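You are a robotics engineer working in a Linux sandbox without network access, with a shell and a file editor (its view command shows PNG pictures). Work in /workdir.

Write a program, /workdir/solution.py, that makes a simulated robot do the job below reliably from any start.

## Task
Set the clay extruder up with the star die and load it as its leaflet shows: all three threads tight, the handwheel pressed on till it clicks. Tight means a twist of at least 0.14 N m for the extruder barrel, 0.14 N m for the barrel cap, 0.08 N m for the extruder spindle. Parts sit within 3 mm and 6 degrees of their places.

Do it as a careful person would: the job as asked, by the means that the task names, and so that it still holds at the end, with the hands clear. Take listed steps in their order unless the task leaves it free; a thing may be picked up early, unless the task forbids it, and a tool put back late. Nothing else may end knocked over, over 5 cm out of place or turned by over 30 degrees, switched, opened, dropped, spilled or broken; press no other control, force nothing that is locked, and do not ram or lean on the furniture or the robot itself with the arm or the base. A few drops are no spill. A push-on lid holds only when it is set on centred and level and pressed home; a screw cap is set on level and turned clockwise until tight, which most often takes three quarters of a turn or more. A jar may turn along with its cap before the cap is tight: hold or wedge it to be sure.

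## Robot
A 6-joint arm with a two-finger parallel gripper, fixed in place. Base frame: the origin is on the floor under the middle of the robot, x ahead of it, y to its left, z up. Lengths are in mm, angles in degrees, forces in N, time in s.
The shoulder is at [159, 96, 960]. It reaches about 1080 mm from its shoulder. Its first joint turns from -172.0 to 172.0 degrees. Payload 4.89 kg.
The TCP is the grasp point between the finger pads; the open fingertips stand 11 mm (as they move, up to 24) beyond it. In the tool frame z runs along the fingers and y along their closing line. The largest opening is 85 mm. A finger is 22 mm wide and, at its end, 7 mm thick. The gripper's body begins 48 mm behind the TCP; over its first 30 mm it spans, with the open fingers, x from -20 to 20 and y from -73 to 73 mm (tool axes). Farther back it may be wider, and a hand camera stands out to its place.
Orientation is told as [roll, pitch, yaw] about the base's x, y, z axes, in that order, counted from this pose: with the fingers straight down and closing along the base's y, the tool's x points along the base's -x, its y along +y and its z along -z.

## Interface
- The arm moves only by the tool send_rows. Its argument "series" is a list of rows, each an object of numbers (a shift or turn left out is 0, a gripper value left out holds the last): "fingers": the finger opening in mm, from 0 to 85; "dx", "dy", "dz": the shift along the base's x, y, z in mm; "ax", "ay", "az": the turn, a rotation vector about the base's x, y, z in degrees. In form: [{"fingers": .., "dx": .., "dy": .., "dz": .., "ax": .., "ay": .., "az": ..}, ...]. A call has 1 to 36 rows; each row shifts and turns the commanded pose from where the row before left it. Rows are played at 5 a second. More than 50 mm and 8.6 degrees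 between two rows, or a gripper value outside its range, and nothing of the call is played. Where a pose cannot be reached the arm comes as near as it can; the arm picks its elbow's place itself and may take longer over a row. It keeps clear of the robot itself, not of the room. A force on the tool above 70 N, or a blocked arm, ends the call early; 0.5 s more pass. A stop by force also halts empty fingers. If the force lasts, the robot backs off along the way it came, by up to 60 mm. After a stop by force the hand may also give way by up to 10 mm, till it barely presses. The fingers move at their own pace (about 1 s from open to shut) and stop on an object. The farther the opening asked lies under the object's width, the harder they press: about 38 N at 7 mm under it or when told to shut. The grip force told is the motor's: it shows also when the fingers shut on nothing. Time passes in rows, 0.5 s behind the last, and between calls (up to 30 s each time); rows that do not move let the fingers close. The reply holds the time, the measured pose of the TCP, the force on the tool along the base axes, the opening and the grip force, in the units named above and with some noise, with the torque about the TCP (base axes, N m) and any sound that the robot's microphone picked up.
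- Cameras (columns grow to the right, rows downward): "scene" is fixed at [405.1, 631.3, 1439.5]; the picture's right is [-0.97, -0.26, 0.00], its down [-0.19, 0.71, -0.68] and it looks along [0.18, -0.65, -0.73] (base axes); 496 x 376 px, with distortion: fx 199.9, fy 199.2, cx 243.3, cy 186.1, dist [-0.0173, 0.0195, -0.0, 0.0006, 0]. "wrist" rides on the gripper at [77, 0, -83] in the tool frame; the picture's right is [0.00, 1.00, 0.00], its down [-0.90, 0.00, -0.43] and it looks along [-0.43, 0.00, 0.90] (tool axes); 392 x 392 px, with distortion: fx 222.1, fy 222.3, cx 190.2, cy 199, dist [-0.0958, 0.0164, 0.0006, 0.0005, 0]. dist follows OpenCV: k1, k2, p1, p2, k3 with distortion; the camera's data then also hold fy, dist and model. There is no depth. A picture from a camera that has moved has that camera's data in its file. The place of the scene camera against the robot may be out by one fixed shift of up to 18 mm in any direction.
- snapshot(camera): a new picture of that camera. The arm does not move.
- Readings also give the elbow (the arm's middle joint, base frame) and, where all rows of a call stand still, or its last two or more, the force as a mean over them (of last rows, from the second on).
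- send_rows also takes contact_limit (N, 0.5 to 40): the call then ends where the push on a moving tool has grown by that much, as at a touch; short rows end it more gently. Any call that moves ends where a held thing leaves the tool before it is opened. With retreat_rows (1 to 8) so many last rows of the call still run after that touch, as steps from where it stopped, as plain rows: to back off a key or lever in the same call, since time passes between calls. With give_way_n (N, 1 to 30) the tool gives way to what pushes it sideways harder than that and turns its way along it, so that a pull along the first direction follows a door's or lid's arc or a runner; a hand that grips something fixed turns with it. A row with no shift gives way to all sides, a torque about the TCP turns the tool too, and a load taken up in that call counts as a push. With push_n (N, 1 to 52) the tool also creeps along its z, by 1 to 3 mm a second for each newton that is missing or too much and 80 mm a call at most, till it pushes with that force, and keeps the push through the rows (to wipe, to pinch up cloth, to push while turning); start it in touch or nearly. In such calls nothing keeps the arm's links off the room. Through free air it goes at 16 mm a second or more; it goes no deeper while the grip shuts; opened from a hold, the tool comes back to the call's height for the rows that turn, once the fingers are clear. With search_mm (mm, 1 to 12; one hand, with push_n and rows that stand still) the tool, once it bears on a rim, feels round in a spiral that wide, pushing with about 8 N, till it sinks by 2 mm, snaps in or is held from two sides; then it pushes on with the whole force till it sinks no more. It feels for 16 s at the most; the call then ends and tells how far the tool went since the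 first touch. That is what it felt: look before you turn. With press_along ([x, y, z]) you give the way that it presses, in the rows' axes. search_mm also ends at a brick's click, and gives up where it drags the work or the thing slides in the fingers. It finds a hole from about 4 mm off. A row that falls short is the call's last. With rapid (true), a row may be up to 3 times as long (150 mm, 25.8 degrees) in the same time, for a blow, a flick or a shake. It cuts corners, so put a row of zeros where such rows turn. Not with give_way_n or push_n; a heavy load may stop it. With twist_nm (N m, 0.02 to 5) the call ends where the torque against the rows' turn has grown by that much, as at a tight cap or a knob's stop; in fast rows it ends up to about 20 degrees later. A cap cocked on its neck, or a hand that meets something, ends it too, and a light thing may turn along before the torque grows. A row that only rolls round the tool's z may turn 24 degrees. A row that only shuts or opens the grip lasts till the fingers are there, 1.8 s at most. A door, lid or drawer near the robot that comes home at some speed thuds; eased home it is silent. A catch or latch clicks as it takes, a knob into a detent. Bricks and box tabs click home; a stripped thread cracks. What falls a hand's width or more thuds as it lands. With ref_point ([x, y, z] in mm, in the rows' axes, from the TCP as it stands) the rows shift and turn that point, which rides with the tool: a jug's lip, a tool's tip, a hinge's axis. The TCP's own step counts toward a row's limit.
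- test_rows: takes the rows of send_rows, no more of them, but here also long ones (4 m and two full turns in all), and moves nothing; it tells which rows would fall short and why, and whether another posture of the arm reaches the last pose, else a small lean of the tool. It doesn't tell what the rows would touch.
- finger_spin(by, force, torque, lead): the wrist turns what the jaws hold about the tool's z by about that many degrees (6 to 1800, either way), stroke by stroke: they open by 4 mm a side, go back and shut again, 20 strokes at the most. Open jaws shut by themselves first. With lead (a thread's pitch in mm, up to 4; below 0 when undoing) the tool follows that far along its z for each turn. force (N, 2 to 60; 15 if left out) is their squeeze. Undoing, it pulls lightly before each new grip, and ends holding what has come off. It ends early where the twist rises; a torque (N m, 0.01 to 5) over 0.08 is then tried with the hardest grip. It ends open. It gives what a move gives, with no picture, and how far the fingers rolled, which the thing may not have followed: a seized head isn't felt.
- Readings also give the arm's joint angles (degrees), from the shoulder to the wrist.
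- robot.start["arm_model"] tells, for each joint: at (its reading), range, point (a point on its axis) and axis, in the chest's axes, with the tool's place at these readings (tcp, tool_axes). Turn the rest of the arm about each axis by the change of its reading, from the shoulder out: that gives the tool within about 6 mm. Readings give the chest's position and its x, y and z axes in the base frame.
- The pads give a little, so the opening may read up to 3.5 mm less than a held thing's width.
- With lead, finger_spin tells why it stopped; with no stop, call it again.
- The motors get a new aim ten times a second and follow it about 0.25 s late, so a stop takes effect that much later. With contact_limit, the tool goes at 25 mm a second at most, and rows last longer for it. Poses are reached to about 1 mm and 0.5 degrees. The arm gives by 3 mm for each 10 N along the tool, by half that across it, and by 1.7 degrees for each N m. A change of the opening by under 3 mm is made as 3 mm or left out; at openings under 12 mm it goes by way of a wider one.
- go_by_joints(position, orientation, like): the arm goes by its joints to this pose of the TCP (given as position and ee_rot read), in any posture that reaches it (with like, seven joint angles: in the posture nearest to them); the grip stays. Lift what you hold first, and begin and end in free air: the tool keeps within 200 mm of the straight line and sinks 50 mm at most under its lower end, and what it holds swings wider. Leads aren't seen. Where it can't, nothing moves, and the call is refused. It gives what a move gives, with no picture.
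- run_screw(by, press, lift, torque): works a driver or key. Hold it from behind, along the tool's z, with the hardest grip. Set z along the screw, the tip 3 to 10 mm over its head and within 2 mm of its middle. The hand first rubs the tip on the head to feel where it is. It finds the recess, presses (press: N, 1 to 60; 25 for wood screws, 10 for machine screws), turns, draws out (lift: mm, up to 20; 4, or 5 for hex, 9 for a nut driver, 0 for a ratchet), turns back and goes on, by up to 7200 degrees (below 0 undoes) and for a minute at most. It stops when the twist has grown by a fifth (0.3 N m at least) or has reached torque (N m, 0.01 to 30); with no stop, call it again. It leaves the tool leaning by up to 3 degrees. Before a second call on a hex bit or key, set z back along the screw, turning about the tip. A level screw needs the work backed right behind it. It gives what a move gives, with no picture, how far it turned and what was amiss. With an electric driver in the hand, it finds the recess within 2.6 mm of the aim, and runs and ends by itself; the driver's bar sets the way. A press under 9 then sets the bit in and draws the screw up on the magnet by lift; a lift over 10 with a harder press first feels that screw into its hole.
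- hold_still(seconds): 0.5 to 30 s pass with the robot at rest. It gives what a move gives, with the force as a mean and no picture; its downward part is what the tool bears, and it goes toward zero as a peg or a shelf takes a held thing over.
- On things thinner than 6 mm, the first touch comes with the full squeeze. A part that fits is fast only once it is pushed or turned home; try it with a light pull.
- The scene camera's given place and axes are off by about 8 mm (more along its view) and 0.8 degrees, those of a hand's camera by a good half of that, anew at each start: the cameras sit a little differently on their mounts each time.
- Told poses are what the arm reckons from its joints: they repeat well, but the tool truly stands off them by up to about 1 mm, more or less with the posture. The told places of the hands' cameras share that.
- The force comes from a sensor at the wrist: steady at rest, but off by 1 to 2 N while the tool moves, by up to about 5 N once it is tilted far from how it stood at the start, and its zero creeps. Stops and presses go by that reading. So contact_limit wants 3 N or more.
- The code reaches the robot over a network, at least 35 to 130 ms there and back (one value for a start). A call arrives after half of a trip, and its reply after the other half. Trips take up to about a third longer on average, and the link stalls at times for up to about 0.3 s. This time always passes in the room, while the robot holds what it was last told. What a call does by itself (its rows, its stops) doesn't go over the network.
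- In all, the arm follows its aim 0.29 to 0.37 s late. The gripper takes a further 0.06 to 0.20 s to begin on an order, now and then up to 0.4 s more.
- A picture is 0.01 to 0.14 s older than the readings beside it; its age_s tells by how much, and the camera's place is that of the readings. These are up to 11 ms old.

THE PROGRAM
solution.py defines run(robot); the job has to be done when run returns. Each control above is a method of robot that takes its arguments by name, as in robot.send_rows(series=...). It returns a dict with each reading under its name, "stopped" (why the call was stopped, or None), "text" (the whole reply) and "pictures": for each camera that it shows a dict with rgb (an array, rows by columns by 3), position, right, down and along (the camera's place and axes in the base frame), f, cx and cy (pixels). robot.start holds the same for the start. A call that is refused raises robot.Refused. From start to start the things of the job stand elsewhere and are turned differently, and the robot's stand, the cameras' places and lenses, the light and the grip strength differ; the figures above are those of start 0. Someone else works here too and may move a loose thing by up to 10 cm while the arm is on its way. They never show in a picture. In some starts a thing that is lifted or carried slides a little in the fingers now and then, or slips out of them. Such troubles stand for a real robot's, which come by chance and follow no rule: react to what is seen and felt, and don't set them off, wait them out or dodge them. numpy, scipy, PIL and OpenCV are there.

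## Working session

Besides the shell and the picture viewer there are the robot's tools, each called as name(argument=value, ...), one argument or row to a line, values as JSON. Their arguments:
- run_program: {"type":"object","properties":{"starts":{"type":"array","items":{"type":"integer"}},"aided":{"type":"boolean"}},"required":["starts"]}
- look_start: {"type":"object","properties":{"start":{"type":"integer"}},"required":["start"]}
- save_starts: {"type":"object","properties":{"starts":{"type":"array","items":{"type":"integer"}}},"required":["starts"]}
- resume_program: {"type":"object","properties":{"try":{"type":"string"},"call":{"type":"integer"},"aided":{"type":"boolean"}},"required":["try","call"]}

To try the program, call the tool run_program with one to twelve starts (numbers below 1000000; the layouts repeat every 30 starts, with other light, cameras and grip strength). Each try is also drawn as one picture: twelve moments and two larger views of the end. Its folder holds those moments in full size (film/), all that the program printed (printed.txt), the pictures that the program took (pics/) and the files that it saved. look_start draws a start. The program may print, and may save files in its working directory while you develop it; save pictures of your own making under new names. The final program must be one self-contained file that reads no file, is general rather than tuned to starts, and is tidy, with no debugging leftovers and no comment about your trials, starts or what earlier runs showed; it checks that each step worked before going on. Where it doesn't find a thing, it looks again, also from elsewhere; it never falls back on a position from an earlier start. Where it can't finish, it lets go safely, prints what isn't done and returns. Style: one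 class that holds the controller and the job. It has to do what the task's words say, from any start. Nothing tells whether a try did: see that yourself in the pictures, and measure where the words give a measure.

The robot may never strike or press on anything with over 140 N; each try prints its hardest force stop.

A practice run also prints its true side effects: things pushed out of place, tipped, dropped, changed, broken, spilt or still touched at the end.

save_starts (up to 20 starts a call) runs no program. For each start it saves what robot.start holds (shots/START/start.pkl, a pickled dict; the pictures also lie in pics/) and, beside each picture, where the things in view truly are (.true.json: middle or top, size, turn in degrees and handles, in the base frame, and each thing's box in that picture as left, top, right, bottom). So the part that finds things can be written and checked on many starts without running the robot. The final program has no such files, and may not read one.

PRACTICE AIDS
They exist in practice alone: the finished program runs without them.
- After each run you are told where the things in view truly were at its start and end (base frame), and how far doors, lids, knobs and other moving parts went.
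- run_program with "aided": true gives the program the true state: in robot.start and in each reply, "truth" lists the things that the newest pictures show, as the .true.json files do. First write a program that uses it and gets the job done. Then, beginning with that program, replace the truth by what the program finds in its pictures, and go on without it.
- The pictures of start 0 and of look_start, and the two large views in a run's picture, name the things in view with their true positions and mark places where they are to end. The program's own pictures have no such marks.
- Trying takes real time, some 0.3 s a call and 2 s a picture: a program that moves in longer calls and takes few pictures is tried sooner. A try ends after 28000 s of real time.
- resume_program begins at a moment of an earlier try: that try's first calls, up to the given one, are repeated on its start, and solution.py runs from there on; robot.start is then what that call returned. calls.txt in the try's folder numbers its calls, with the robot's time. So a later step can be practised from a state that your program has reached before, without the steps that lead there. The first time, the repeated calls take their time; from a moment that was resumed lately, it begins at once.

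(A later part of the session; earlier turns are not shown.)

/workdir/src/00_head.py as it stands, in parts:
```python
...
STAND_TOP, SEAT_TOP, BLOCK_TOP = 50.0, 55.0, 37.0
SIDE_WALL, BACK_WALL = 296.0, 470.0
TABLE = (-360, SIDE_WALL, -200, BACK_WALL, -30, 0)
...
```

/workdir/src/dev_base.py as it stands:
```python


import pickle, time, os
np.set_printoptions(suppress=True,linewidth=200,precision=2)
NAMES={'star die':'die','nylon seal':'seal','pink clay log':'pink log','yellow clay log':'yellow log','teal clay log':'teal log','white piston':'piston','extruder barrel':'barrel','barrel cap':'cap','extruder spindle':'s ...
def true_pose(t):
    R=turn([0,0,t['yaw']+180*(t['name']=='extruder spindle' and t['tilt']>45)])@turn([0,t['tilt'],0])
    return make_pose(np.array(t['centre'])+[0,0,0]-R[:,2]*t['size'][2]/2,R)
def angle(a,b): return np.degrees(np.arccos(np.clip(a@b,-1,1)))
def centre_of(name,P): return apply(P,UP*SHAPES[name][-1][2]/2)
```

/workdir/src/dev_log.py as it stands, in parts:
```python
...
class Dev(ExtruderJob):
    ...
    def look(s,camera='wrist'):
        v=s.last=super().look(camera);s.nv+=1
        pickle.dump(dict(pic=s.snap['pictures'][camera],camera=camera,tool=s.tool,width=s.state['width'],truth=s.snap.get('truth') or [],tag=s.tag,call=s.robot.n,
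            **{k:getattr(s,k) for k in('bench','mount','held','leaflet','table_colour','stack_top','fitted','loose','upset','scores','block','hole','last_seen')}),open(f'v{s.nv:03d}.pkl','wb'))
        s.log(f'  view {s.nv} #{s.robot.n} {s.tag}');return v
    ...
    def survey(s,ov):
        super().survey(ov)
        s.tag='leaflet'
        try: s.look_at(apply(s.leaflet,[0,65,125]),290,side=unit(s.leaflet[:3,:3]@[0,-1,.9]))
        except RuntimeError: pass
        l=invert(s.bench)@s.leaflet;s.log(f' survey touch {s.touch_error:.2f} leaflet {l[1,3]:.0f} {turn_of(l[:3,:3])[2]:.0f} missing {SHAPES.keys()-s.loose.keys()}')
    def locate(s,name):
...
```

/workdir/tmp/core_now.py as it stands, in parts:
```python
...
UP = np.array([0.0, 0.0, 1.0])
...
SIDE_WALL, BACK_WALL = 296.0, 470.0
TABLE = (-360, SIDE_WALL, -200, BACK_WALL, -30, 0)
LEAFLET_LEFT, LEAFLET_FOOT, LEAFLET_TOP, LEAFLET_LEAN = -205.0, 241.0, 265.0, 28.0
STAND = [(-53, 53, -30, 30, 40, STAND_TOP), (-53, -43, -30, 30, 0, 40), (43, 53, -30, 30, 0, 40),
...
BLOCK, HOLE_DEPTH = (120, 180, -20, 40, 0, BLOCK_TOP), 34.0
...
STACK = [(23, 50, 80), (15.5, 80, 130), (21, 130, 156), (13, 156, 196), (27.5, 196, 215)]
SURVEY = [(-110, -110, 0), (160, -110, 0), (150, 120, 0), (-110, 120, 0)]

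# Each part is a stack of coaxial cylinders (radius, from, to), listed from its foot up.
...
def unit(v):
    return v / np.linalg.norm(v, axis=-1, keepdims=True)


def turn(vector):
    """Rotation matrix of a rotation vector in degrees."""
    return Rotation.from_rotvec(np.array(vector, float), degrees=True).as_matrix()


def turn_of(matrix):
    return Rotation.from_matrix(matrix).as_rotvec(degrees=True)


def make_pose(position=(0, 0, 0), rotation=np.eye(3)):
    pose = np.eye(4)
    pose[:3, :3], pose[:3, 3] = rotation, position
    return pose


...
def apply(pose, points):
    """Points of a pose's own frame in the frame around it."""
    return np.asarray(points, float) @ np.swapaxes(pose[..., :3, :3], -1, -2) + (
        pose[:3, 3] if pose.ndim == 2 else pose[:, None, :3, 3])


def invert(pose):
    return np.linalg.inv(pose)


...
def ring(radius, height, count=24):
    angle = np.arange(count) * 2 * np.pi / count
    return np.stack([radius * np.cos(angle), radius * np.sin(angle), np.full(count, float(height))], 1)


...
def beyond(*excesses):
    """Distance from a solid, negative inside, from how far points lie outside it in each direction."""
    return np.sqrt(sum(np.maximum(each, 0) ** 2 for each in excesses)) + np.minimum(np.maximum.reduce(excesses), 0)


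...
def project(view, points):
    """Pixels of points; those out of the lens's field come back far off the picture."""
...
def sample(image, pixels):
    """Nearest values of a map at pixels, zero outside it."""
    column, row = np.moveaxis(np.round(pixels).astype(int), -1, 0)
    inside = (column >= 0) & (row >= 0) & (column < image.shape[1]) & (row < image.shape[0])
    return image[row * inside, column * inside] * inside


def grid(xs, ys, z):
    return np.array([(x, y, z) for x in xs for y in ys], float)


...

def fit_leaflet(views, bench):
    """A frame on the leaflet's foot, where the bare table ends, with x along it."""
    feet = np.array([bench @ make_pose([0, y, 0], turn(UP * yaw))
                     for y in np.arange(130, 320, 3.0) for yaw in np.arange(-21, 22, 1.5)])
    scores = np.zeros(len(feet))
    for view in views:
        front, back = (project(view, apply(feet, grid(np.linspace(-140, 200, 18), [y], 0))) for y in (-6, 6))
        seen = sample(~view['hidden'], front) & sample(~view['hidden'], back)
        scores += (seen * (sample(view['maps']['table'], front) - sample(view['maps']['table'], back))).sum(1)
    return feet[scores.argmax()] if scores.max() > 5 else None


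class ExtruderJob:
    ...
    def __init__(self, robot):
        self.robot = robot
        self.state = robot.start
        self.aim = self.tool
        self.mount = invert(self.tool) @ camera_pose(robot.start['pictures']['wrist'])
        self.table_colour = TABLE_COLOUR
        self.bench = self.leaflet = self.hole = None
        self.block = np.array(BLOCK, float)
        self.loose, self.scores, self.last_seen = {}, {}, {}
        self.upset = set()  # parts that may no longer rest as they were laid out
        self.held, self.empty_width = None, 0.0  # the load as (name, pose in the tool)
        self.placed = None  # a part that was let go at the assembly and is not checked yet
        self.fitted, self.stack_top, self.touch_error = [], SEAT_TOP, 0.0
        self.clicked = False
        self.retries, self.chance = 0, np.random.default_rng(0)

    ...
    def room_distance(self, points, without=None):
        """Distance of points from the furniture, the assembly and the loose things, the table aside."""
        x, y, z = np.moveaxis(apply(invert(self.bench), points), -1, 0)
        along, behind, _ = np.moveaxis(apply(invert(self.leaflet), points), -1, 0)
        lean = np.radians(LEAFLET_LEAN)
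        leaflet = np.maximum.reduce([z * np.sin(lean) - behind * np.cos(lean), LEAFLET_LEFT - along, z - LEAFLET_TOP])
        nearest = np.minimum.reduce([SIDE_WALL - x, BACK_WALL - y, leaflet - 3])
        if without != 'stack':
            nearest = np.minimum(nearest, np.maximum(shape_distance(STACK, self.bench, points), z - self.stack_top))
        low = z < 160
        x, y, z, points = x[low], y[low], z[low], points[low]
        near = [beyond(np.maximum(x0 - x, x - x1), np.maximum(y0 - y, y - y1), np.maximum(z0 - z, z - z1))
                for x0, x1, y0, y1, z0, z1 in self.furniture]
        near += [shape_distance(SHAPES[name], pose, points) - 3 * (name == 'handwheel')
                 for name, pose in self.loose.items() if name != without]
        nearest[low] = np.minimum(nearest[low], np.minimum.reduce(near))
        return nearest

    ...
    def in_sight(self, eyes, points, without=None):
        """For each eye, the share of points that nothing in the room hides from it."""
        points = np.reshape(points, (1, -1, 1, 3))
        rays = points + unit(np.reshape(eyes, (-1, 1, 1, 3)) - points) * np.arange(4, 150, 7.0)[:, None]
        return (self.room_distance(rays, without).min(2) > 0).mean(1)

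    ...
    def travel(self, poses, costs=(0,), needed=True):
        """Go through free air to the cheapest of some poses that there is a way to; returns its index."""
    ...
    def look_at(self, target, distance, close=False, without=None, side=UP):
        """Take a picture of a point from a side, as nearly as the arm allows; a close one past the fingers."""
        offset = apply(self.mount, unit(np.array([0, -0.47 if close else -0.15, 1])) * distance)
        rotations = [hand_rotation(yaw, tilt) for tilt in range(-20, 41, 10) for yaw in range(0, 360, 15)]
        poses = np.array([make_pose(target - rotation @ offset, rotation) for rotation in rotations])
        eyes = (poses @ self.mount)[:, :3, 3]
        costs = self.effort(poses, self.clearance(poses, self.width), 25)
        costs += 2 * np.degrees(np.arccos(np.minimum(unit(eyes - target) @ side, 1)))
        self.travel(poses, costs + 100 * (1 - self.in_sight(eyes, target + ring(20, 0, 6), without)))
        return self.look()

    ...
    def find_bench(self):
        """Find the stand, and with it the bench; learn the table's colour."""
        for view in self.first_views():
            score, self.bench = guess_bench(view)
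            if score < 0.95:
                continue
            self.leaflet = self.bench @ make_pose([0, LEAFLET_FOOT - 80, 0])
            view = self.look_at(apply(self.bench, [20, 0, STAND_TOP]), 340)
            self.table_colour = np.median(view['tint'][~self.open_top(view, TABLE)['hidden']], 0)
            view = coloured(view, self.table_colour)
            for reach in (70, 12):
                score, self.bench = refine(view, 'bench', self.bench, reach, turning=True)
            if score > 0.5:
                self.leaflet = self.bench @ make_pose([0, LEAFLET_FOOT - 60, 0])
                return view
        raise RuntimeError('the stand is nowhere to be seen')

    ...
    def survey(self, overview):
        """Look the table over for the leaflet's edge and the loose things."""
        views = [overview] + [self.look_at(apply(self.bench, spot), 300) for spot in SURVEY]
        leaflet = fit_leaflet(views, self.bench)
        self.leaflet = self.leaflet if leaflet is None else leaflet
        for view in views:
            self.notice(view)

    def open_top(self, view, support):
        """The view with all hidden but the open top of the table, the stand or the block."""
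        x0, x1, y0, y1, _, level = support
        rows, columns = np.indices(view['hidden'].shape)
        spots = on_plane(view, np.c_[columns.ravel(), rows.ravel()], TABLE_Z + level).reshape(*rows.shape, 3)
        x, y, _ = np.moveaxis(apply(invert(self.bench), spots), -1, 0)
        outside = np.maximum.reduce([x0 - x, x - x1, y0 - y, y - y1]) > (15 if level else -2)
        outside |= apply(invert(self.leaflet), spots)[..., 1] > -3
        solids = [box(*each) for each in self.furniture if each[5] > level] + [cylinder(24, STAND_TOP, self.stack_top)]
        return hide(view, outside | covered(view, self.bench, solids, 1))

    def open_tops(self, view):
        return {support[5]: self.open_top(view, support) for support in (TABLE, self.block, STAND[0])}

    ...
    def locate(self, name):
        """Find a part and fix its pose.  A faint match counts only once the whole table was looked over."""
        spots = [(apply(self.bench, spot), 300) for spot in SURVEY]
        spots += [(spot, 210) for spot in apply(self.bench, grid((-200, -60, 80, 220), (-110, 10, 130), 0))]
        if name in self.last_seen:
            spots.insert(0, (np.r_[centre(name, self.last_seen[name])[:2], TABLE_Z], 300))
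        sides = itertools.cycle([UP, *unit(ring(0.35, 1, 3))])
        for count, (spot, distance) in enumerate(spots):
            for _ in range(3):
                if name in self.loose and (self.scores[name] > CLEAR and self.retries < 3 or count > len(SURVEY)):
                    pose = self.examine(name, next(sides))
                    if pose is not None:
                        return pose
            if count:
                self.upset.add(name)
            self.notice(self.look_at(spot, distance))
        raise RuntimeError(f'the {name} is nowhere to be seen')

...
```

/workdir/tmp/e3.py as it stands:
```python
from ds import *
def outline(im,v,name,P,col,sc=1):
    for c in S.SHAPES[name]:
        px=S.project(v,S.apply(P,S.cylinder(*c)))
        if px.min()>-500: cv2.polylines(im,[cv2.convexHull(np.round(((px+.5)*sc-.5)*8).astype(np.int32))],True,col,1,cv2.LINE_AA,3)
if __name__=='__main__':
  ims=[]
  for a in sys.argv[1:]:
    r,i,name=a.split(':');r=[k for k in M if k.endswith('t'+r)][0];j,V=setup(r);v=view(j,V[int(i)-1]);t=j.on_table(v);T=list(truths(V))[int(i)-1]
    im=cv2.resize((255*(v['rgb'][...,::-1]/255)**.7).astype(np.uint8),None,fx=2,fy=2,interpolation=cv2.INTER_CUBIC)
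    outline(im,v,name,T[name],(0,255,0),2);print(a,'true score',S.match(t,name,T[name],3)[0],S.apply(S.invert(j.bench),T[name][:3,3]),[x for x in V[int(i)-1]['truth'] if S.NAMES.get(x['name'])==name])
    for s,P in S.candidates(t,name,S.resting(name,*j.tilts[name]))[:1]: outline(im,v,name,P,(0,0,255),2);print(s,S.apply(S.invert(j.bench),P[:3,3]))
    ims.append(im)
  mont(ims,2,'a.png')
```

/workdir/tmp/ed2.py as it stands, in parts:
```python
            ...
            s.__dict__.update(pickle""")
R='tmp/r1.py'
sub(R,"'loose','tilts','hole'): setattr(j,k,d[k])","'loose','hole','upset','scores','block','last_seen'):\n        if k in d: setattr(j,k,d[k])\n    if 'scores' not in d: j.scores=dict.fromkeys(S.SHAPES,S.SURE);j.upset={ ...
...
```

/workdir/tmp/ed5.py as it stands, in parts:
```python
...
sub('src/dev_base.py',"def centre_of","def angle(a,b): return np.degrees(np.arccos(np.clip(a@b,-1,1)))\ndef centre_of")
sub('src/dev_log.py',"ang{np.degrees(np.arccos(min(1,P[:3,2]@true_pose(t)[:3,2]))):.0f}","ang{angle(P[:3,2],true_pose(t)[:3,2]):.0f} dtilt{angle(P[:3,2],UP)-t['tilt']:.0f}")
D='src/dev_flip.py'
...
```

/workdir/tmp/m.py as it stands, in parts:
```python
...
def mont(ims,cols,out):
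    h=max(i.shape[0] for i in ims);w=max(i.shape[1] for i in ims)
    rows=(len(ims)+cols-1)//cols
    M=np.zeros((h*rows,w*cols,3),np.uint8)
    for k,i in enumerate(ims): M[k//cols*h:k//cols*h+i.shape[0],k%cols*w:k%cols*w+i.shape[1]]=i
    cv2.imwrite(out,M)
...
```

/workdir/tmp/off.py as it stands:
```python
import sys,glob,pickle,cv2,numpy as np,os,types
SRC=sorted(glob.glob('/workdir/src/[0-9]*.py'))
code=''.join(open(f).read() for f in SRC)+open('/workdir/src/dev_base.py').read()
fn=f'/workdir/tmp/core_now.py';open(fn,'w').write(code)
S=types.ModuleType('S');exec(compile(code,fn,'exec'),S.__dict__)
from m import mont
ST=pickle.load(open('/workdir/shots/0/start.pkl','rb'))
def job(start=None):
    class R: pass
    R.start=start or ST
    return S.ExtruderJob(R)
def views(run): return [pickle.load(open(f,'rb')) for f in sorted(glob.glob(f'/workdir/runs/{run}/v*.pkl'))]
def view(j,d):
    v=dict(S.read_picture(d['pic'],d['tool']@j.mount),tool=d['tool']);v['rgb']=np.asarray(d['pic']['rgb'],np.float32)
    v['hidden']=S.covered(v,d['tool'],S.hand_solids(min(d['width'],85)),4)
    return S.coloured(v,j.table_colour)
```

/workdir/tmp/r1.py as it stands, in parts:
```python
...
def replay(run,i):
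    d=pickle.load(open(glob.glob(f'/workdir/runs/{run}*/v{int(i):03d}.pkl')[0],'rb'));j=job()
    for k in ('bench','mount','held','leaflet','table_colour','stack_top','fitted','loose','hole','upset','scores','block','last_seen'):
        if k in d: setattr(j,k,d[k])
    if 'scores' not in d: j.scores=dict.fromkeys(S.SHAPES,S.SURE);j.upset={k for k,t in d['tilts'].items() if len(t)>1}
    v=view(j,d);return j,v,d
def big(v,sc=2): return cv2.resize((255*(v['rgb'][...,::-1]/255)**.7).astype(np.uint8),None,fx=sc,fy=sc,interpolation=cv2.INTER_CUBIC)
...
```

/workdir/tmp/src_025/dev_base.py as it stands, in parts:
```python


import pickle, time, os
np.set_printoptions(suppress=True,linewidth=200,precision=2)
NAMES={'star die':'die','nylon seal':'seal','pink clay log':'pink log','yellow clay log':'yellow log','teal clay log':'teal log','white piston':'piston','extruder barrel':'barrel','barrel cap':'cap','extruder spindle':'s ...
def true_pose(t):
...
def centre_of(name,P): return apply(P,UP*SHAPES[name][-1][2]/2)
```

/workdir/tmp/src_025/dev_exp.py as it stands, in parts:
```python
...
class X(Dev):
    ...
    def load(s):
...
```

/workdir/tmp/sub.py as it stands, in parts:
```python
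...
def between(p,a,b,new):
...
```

View /workdir/tmp/a.png

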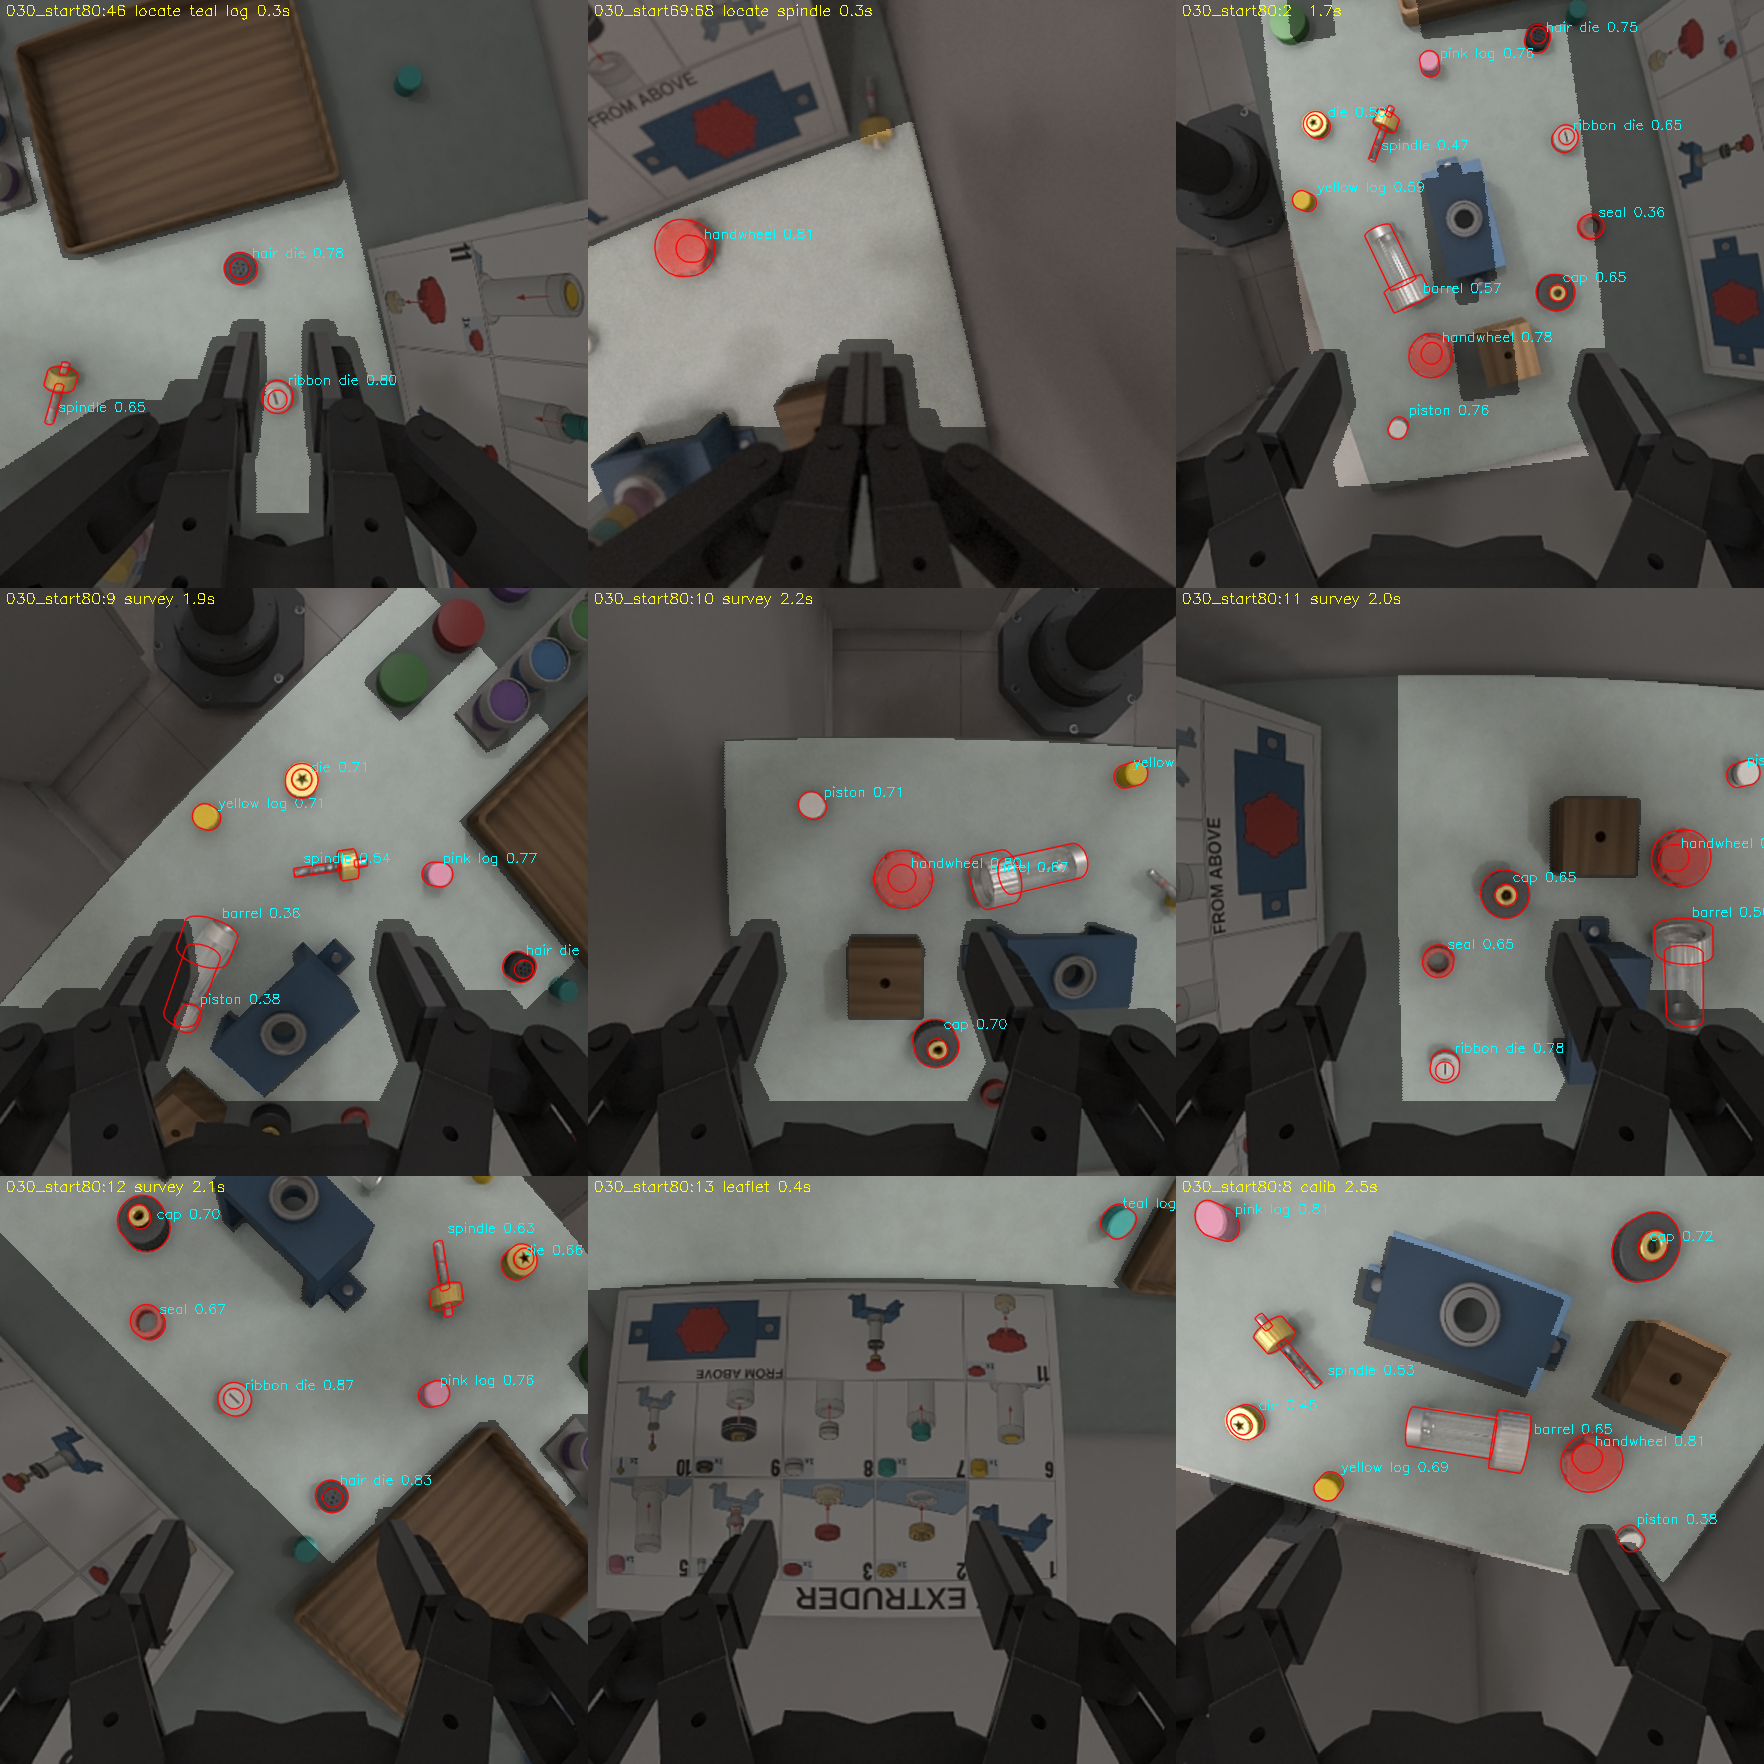

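```bash
cd /workdir/tmp; export OMP_NUM_THREADS=1; cat > tw.py <<'E'
import json,glob,numpy as np
from off import *
rows={}
for s in range(30):
    T={}
    for f in glob.glob(f'/workdir/shots/{s}/pics/*.true.json'):
        d=json.load(open(f))
        for t in (d['things'] if isinstance(d,dict) and 'things' in d else d): T[t['name']]=t
    if s==0: 
        for k,t in T.items(): print(k,{a:b for a,b in t.items() if a not in('name','box')})
E
python tw.py; ls /workdir/runs/030_start80; cat /workdir/runs/030_start80/printed.txt | head -30
```

```text
star die {'centre': [530.0, 135.0, 746.0], 'size': [28.0, 28.0, 13.0], 'yaw': 60.0, 'tilt': 0, 'foot_top_z': [740.0, 753.0]}
nylon seal {'centre': [760.0, 329.0, 744.0], 'size': [28.0, 28.0, 9.0], 'yaw': 124.0, 'tilt': 0, 'foot_top_z': [740.0, 749.0]}
pink clay log {'centre': [687.0, 229.0, 748.0], 'size': [21.0, 21.0, 16.0], 'yaw': 117.0, 'tilt': 0, 'foot_top_z': [740.0, 756.0]}
yellow clay log {'centre': [626.0, 260.0, 748.0], 'size': [21.0, 21.0, 16.0], 'yaw': -90.0, 'tilt': 0, 'foot_top_z': [740.0, 756.0]}
teal clay log {'centre': [731.0, 199.0, 748.0], 'size': [21.0, 21.0, 16.0], 'yaw': -142.0, 'tilt': 0, 'foot_top_z': [740.0, 756.0]}
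white piston {'centre': [962.0, 121.0, 747.0], 'size': [22.0, 22.0, 14.0], 'yaw': -86.0, 'tilt': 0, 'foot_top_z': [740.0, 754.0]}
extruder barrel {'centre': [818.0, 141.0, 760.0], 'size': [46.0, 46.0, 90.0], 'yaw': -94.0, 'tilt': 96, 'foot_top_z': [733.0, 788.0]}
barrel cap {'centre': [558.0, 240.0, 750.0], 'size': [42.0, 42.0, 20.0], 'yaw': 177.0, 'tilt': 0, 'foot_top_z': [740.0, 760.0]}
extruder spindle {'centre': [619.0, 60.0, 753.0], 'size': [26.0, 26.0, 63.0], 'yaw': 103.0, 'tilt': 90, 'foot_top_z': [740.0, 766.0]}
red handwheel {'centre': [909.0, 75.0, 750.0], 'size': [54.0, 48.0, 21.0], 'yaw': 156.0, 'tilt': 0, 'foot_top_z': [740.0, 761.0]}
calls.txt
film
film.png
log.txt
pics
printed.txt
solution.py
state_0.pkl
state_132.pkl
state_155.pkl
state_178.pkl
state_190.pkl
state_225.pkl
state_260.pkl
state_295.pkl
state_32.pkl
state_332.pkl
state_367.pkl
state_403.pkl
state_438.pkl
state_54.pkl
state_76.pkl
v001.pkl
v002.pkl
v003.pkl
v004.pkl
v005.pkl
v006.pkl
v007.pkl
v008.pkl
v009.pkl
v010.pkl
v011.pkl
v012.pkl
v013.pkl
v014.pkl
v015.pkl
v016.pkl
v017.pkl
v018.pkl
v019.pkl
v020.pkl
v021.pkl
v022.pkl
v023.pkl
v024.pkl
v025.pkl
v026.pkl
v027.pkl
v028.pkl
v029.pkl
v030.pkl
v031.pkl
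v032.pkl
v033.pkl
v034.pkl
v035.pkl
v036.pkl
v037.pkl
v038.pkl
v039.pkl
v040.pkl
v041.pkl
v042.pkl
v043.pkl
v044.pkl
v045.pkl
v046.pkl
v047.pkl
v048.pkl
v049.pkl
v050.pkl
v051.pkl
v052.pkl
v053.pkl
v054.pkl
v055.pkl
v056.pkl
v057.pkl
v058.pkl
v059.pkl
v060.pkl
v061.pkl
v062.pkl
v063.pkl
v064.pkl
v065.pkl
v066.pkl
v067.pkl
v068.pkl
v069.pkl
v070.pkl
v071.pkl
v072.pkl
v073.pkl
v074.pkl
v075.pkl
v076.pkl
v077.pkl
v078.pkl
v079.pkl
v080.pkl
v081.pkl
v082.pkl
v083.pkl
v084.pkl
v085.pkl
v086.pkl
v087.pkl
v088.pkl
v089.pkl
v090.pkl
v091.pkl
v092.pkl
v093.pkl
v094.pkl
v095.pkl
v096.pkl
v097.pkl
v098.pkl
v099.pkl
v100.pkl
v101.pkl
v102.pkl
v103.pkl
v104.pkl
v105.pkl
v106.pkl
v107.pkl
v108.pkl
v109.pkl
v110.pkl
v111.pkl
v112.pkl
v113.pkl
v114.pkl
v115.pkl
v116.pkl
v117.pkl
v118.pkl
v119.pkl
v120.pkl
v121.pkl
v122.pkl
v123.pkl
v124.pkl
v125.pkl
v126.pkl
v127.pkl
v128.pkl
v129.pkl
v130.pkl
v131.pkl
v132.pkl
v133.pkl
v134.pkl
v135.pkl
v136.pkl
v137.pkl
v138.pkl
v139.pkl
v140.pkl
v141.pkl
v142.pkl
v143.pkl
v144.pkl
v145.pkl
v146.pkl
v147.pkl
v148.pkl
v149.pkl
v150.pkl
v151.pkl
v152.pkl
v153.pkl
v154.pkl
v155.pkl
v156.pkl
v157.pkl
v158.pkl
v159.pkl
v160.pkl
v161.pkl
v162.pkl
v163.pkl
v164.pkl
Trouble: the teal log slipped out of the fingers.
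Trouble: the teal log is nowhere to be seen.
Trouble: the teal log is nowhere to be seen.
Trouble: the teal log is nowhere to be seen.
Trouble: the teal log is nowhere to be seen.
Trouble: the teal log is nowhere to be seen.
Trouble: the teal log is nowhere to be seen.
Trouble: the teal log is nowhere to be seen.
Not done: fitting the teal log, the piston, the cap, the spindle, the handwheel.
real 1188s calls 440
```

```bash
cd /workdir; cp -r src tmp/src_030; cat > tmp/ed40.py <<'E'
import sys;sys.path.insert(0,'/workdir/tmp');from sub import *
sub(H,"TABLE = (-360, SIDE_WALL","TABLE = (-480, SIDE_WALL")
sub(H,"LEAFLET_LEFT, LEAFLET_FOOT, LEAFLET_TOP, LEAFLET_LEAN = -205.0, 241.0, 265.0, 28.0",
"LEAFLET_HALF, LEAFLET_TOP, LEAFLET_BACK = 210.0, 265.0, np.array([0, 0.883, -0.469])  # the last: its leaning normal")
sub(H,"SURVEY = [(-110, -110, 0), (160, -110, 0), (150, 120, 0), (-110, 120, 0)]",
"SURVEY = [(-110, -110, 0), (160, -110, 0), (150, 120, 0), (-110, 120, 0)]\nOUTSKIRTS = [(-300, 300, 0), (-300, -100, 0), (230, 200, 0)]")
between(V,"def fit_leaflet(views, bench):",None,'''def fit_border(views, frames, bare, paper):
    """The frame in which some points show the bare table and their partners don't, or None."""
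    scores = np.zeros(len(frames))
    for view in views:
        outer, inner = (project(view, apply(frames, points)) for points in (bare, paper))
        seen = sample(~view['hidden'], outer) & sample(~view['hidden'], inner)
        scores += (seen * (sample(view['maps']['table'], outer) - sample(view['maps']['table'], inner))).sum(1)
    return frames[scores.argmax()] if scores.max() > 5 else None


def fit_leaflet(views, bench):
    """A frame on the middle of the leaflet's foot, with x along it, and how far the leaflet may reach sideways."""
    feet = np.array([bench @ make_pose([30, y, 0], turn(UP * yaw))
                     for y in np.arange(130, 320, 3.0) for yaw in np.arange(-21, 22, 1.5)])
    foot = fit_border(views, feet, *(grid(np.linspace(-170, 170, 18), [y], 0) for y in (-6, 6)))
    if foot is None:
        return None
    slope = np.outer(np.arange(10, 100, 10), np.cross(LEAFLET_BACK, [-1, 0, 0]))
    sides = [np.vstack([slope + [side * (LEAFLET_HALF + off), 0, 0] for side in (-1, 1)]) for off in (5, -5)]
    centred = fit_border(views, foot @ np.array([make_pose([x, 0, 0]) for x in range(-70, 71, 2)]), *sides)
    return (foot, LEAFLET_HALF + 70) if centred is None else (centred, LEAFLET_HALF + 5)


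''')
sub(Mo,'''        along, behind, _ = np.moveaxis(apply(invert(self.leaflet), points), -1, 0)
        lean = np.radians(LEAFLET_LEAN)
        leaflet = np.maximum.reduce([z * np.sin(lean) - behind * np.cos(lean), LEAFLET_LEFT - along, z - LEAFLET_TOP])
''','''        local = apply(invert(self.leaflet), points)
        leaflet = beyond(-local @ LEAFLET_BACK, np.abs(local[..., 0]) - self.leaflet_half, z - LEAFLET_TOP)
''')
sub(Mo,"        self.block = np.array(BLOCK, float)\n","        self.block, self.leaflet_half = np.array(BLOCK, float), LEAFLET_HALF + 70\n")
sub(L,"self.leaflet = self.bench @ make_pose([0, LEAFLET_FOOT - 80, 0])","self.leaflet = self.bench @ make_pose([30, 160, 0])")
sub(L,"self.leaflet = self.bench @ make_pose([0, LEAFLET_FOOT - 60, 0])","self.leaflet = self.bench @ make_pose([30, 180, 0])")
sub(L,'''        leaflet = fit_leaflet(views, self.bench)
        self.leaflet = self.leaflet if leaflet is None else leaflet
''','''        self.leaflet, self.leaflet_half = fit_leaflet(views, self.bench) or (self.leaflet, self.leaflet_half)
''')
sub(L,'''        outside |= apply(invert(self.leaflet), spots)[..., 1] > -3
''','''        eye, spots = (apply(invert(self.leaflet), each) for each in (view['pose'][:3, 3], spots))
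        before, behind = max(-eye @ LEAFLET_BACK, 1), np.maximum(spots @ LEAFLET_BACK + 3, 0)
        crossing = (eye[0] * behind + spots[..., 0] * before) / (before + behind)
        outside |= (behind > 0) & (np.minimum(np.abs(crossing), np.abs(spots[..., 0])) < self.leaflet_half)
''')
sub(L,"for the leaflet's edge and","for the leaflet and")
sub(L,"        self.travel(poses, costs + 100 * (1 - self.in_sight(eyes, target + ring(20, 0, 6), without)))\n",
"        self.travel(poses, costs + 100 * (1 - self.in_sight(eyes, target + ring(20, 0, 6), without)), needed=close)\n")
sub(L,"spots = [(apply(self.bench, spot), 300) for spot in SURVEY]","spots = [(apply(self.bench, spot), 300) for spot in SURVEY + OUTSKIRTS]")
sub(L,"or count > len(SURVEY)):","or count > len(SURVEY + OUTSKIRTS)):")
s=open('src/dev_log.py').read()
s=s.replace("for k in('bench','mount','held','leaflet',","for k in('bench','mount','held','leaflet','leaflet_half',")
s=s.replace("""        s.tag='leaflet'
        try: s.look_at(apply(s.leaflet,[0,65,125]),290,side=unit(s.leaflet[:3,:3]@[0,-1,.9]))
        except RuntimeError: pass
""","")
s=s.replace("leaflet {l[1,3]:.0f} {turn_of","leaflet {l[0,3]:.0f} {l[1,3]:.0f} {s.leaflet_half:.0f} {turn_of")
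open('src/dev_log.py','w').write(s)
s=open('tmp/r1.py').read()
s=s.replace("'leaflet','table_colour'","'leaflet','leaflet_half','table_colour'")
open('tmp/r1.py','w').write(s)
E
python tmp/ed40.py; cd tmp; cat > lf2.py <<'E'
from r1 import *
import re
ims=[]
for run in sorted(glob.glob('/workdir/runs/028*')+glob.glob('/workdir/runs/030*')):
    name=os.path.basename(run)
    ds=[pickle.load(open(f,'rb')) for f in sorted(glob.glob(run+'/v0[01]*.pkl'))]
    idx=[i for i,d in enumerate(ds) if d['tag']=='survey']
    j,v,d=replay(name,idx[-1]+1)
    vs=[view(j,ds[i]) for i in [1]+idx]
    r=S.fit_leaflet(vs,j.bench)
    l=S.invert(j.bench)@r[0]
    tr=[t for d in ds for t in d['truth'] if 'leaflet' in t['name']]
    c=S.apply(S.invert(r[0]),tr[0]['centre']).round(0) if tr else None
    print(name,l[:2,3].round(),round(S.turn_of(l[:3,:3])[2]),r[1],c)
    if name[-2:] in('80','69','60','65'):
        j.leaflet,j.leaflet_half=r
        for v in vs[3:]+([view(j,replay(name,{'80':46,'69':68}[name[-2:]])[2])] if name[-2:] in('80','69') else [vs[0]]):
            im=big(v,1);im[j.open_tops(v)[0]['hidden']]//=2;ims.append(im)
mont(ims,3,'a.png')
E
OMP_NUM_THREADS=1 python lf2.py
```

```text
028_start60 [ 30. 238.] -2 215.0 [  0.  93. 133.]
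028_start61 [ 54. 237.] -1 215.0 [  1.  96. 133.]
028_start62 [ 40. 244.] 0 215.0 [ -1.  94. 133.]
028_start63 [  6. 247.] 0 215.0 [ -1.  96. 133.]
028_start64 [ 40. 241.] 0 215.0 [  1.  98. 133.]
028_start66 [ 56. 243.] -2 215.0 [  0.  95. 133.]
028_start67 [ 38. 241.] 0 215.0 [  0.  98. 133.]
028_start70 [ -4. 244.] 0 215.0 [ -1.  94. 133.]
028_start71 [ 48. 238.] 0 215.0 [  1.  93. 133.]
028_start76 [ 38. 244.] 0 215.0 [  1.  95. 133.]
030_start65 [ 64. 186.] -1 215.0 [  1.  97. 133.]
030_start68 [ -7. 206.] -10 215.0 [  1.  96. 133.]
030_start69 [ 28. 229.] 4 215.0 [ -1.  97. 133.]
030_start72 [ 16. 226.] 1 215.0 [  1.  96. 133.]
030_start73 [ 40. 208.] 2 215.0 [ -1.  96. 133.]
030_start74 [ 38. 244.] 0 215.0 [  0.  95. 133.]
030_start75 [ 42. 241.] 0 215.0 [ -4.  96. 133.]
030_start77 [ 52. 224.] 2 215.0 [  0.  94. 133.]
030_start78 [ 46. 244.] 0 215.0 [ -6.  95. 133.]
030_start79 [-10. 208.] -4 215.0 [  0.  96. 133.]
030_start80 [ 38. 247.] 0 215.0 [  1.  96. 133.]
030_start81 [ 22. 229.] 3 215.0 [ -1.  92. 133.]
```

View /workdir/tmp/a.png

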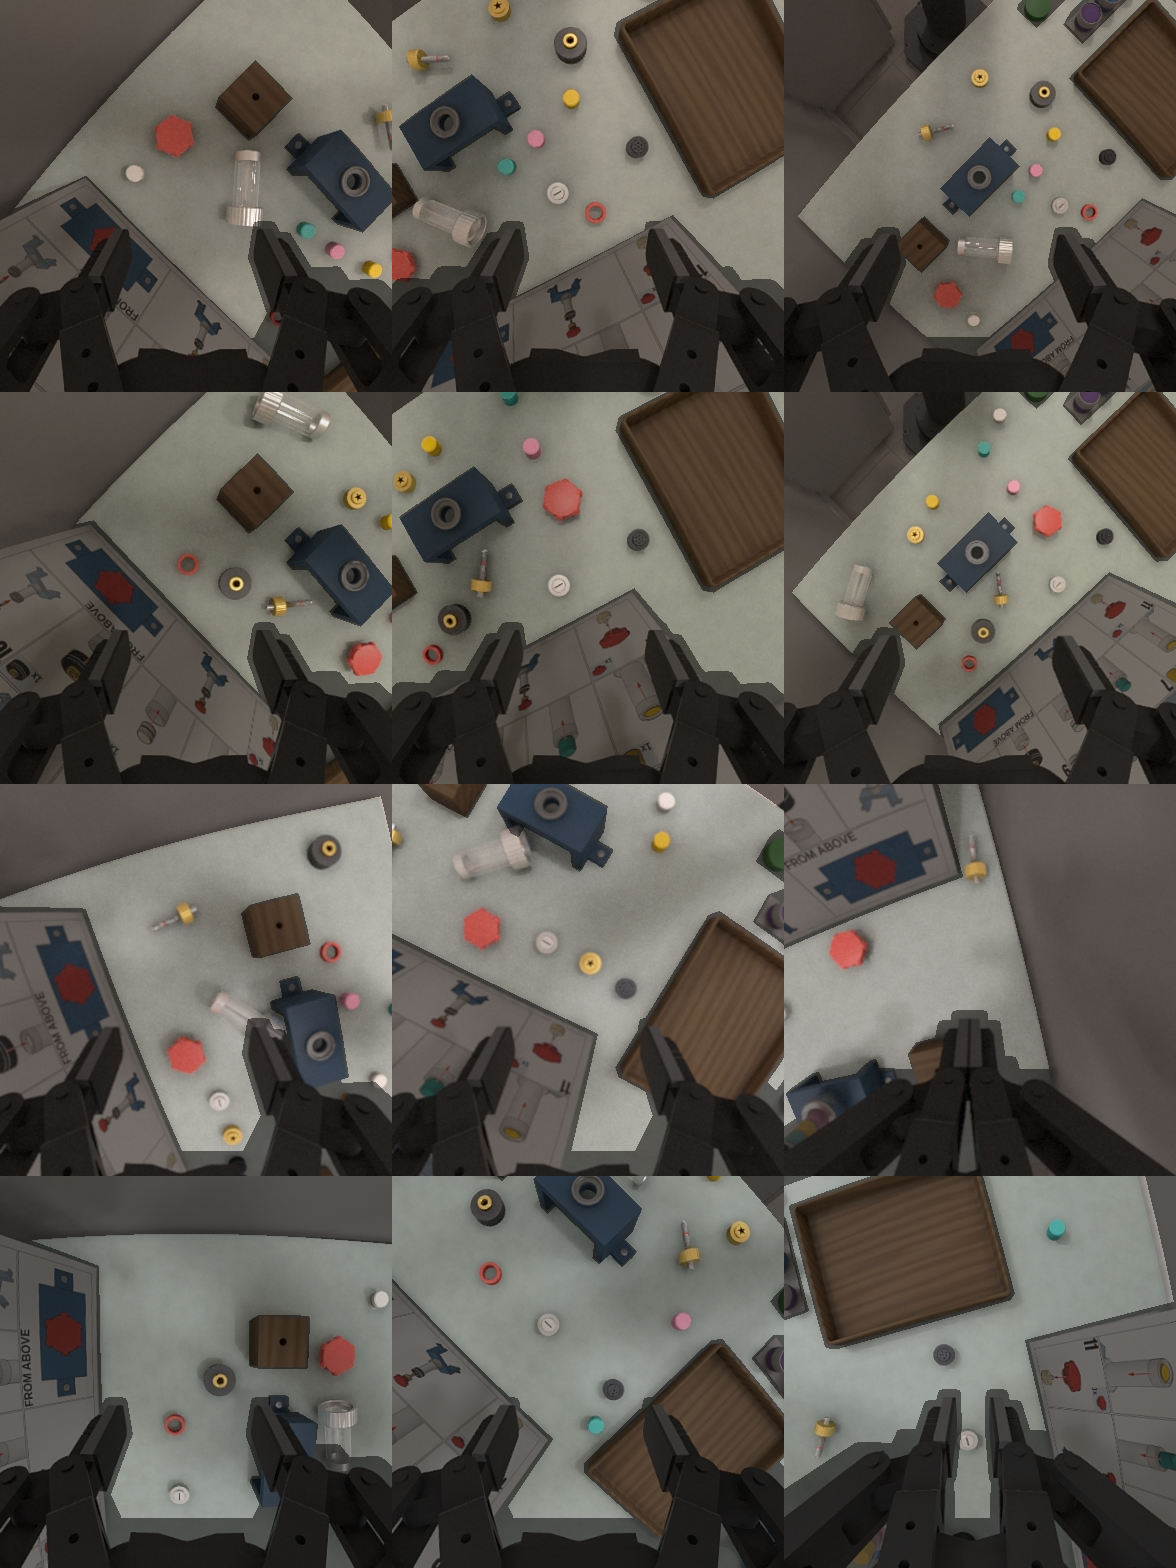

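```bash
cd /workdir/tmp; cat > bw.py <<'E'
from r1 import *
j,v,d=replay('030_start80',46)
for x in (-380,-300,-240):
    ys=np.arange(430,480,3.);p=S.project(v,S.apply(j.bench,S.grid([x],ys,0)))
    print(x,[(int(y),round(float(a),1)) for y,a in zip(ys,S.sample(v['maps']['table'],p))])
E
OMP_NUM_THREADS=1 python bw.py
```

```text
-380 [(430, 0.0), (433, 0.0), (436, 0.0), (439, 0.0), (442, 0.0), (445, 0.0), (448, 0.0), (451, 0.0), (454, 0.0), (457, 0.0), (460, 0.0), (463, 0.0), (466, 0.0), (469, 0.0), (472, 0.0), (475, 0.0), (478, 0.0)]
-300 [(430, 1.0), (433, 1.0), (436, 1.0), (439, 1.0), (442, 1.0), (445, 1.0), (448, 1.0), (451, 1.0), (454, 1.0), (457, 0.3), (460, 0.0), (463, 0.0), (466, 0.0), (469, 0.0), (472, 0.0), (475, 0.0), (478, 0.0)]
-240 [(430, 1.0), (433, 1.0), (436, 1.0), (439, 1.0), (442, 1.0), (445, 1.0), (448, 1.0), (451, 1.0), (454, 1.0), (457, 0.2), (460, 0.0), (463, 0.0), (466, 0.0), (469, 0.0), (472, 0.0), (475, 0.0), (478, 0.0)]
```

```bash
cd /workdir; sed -i 's/SIDE_WALL, BACK_WALL = 296.0, 470.0/SIDE_WALL, BACK_WALL = 296.0, 456.0/' src/00_head.py; ./build.sh dev_base.py dev_log.py; python -c "import ast;ast.parse(open('solution.py').read())"
```

```text
(no output)
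```

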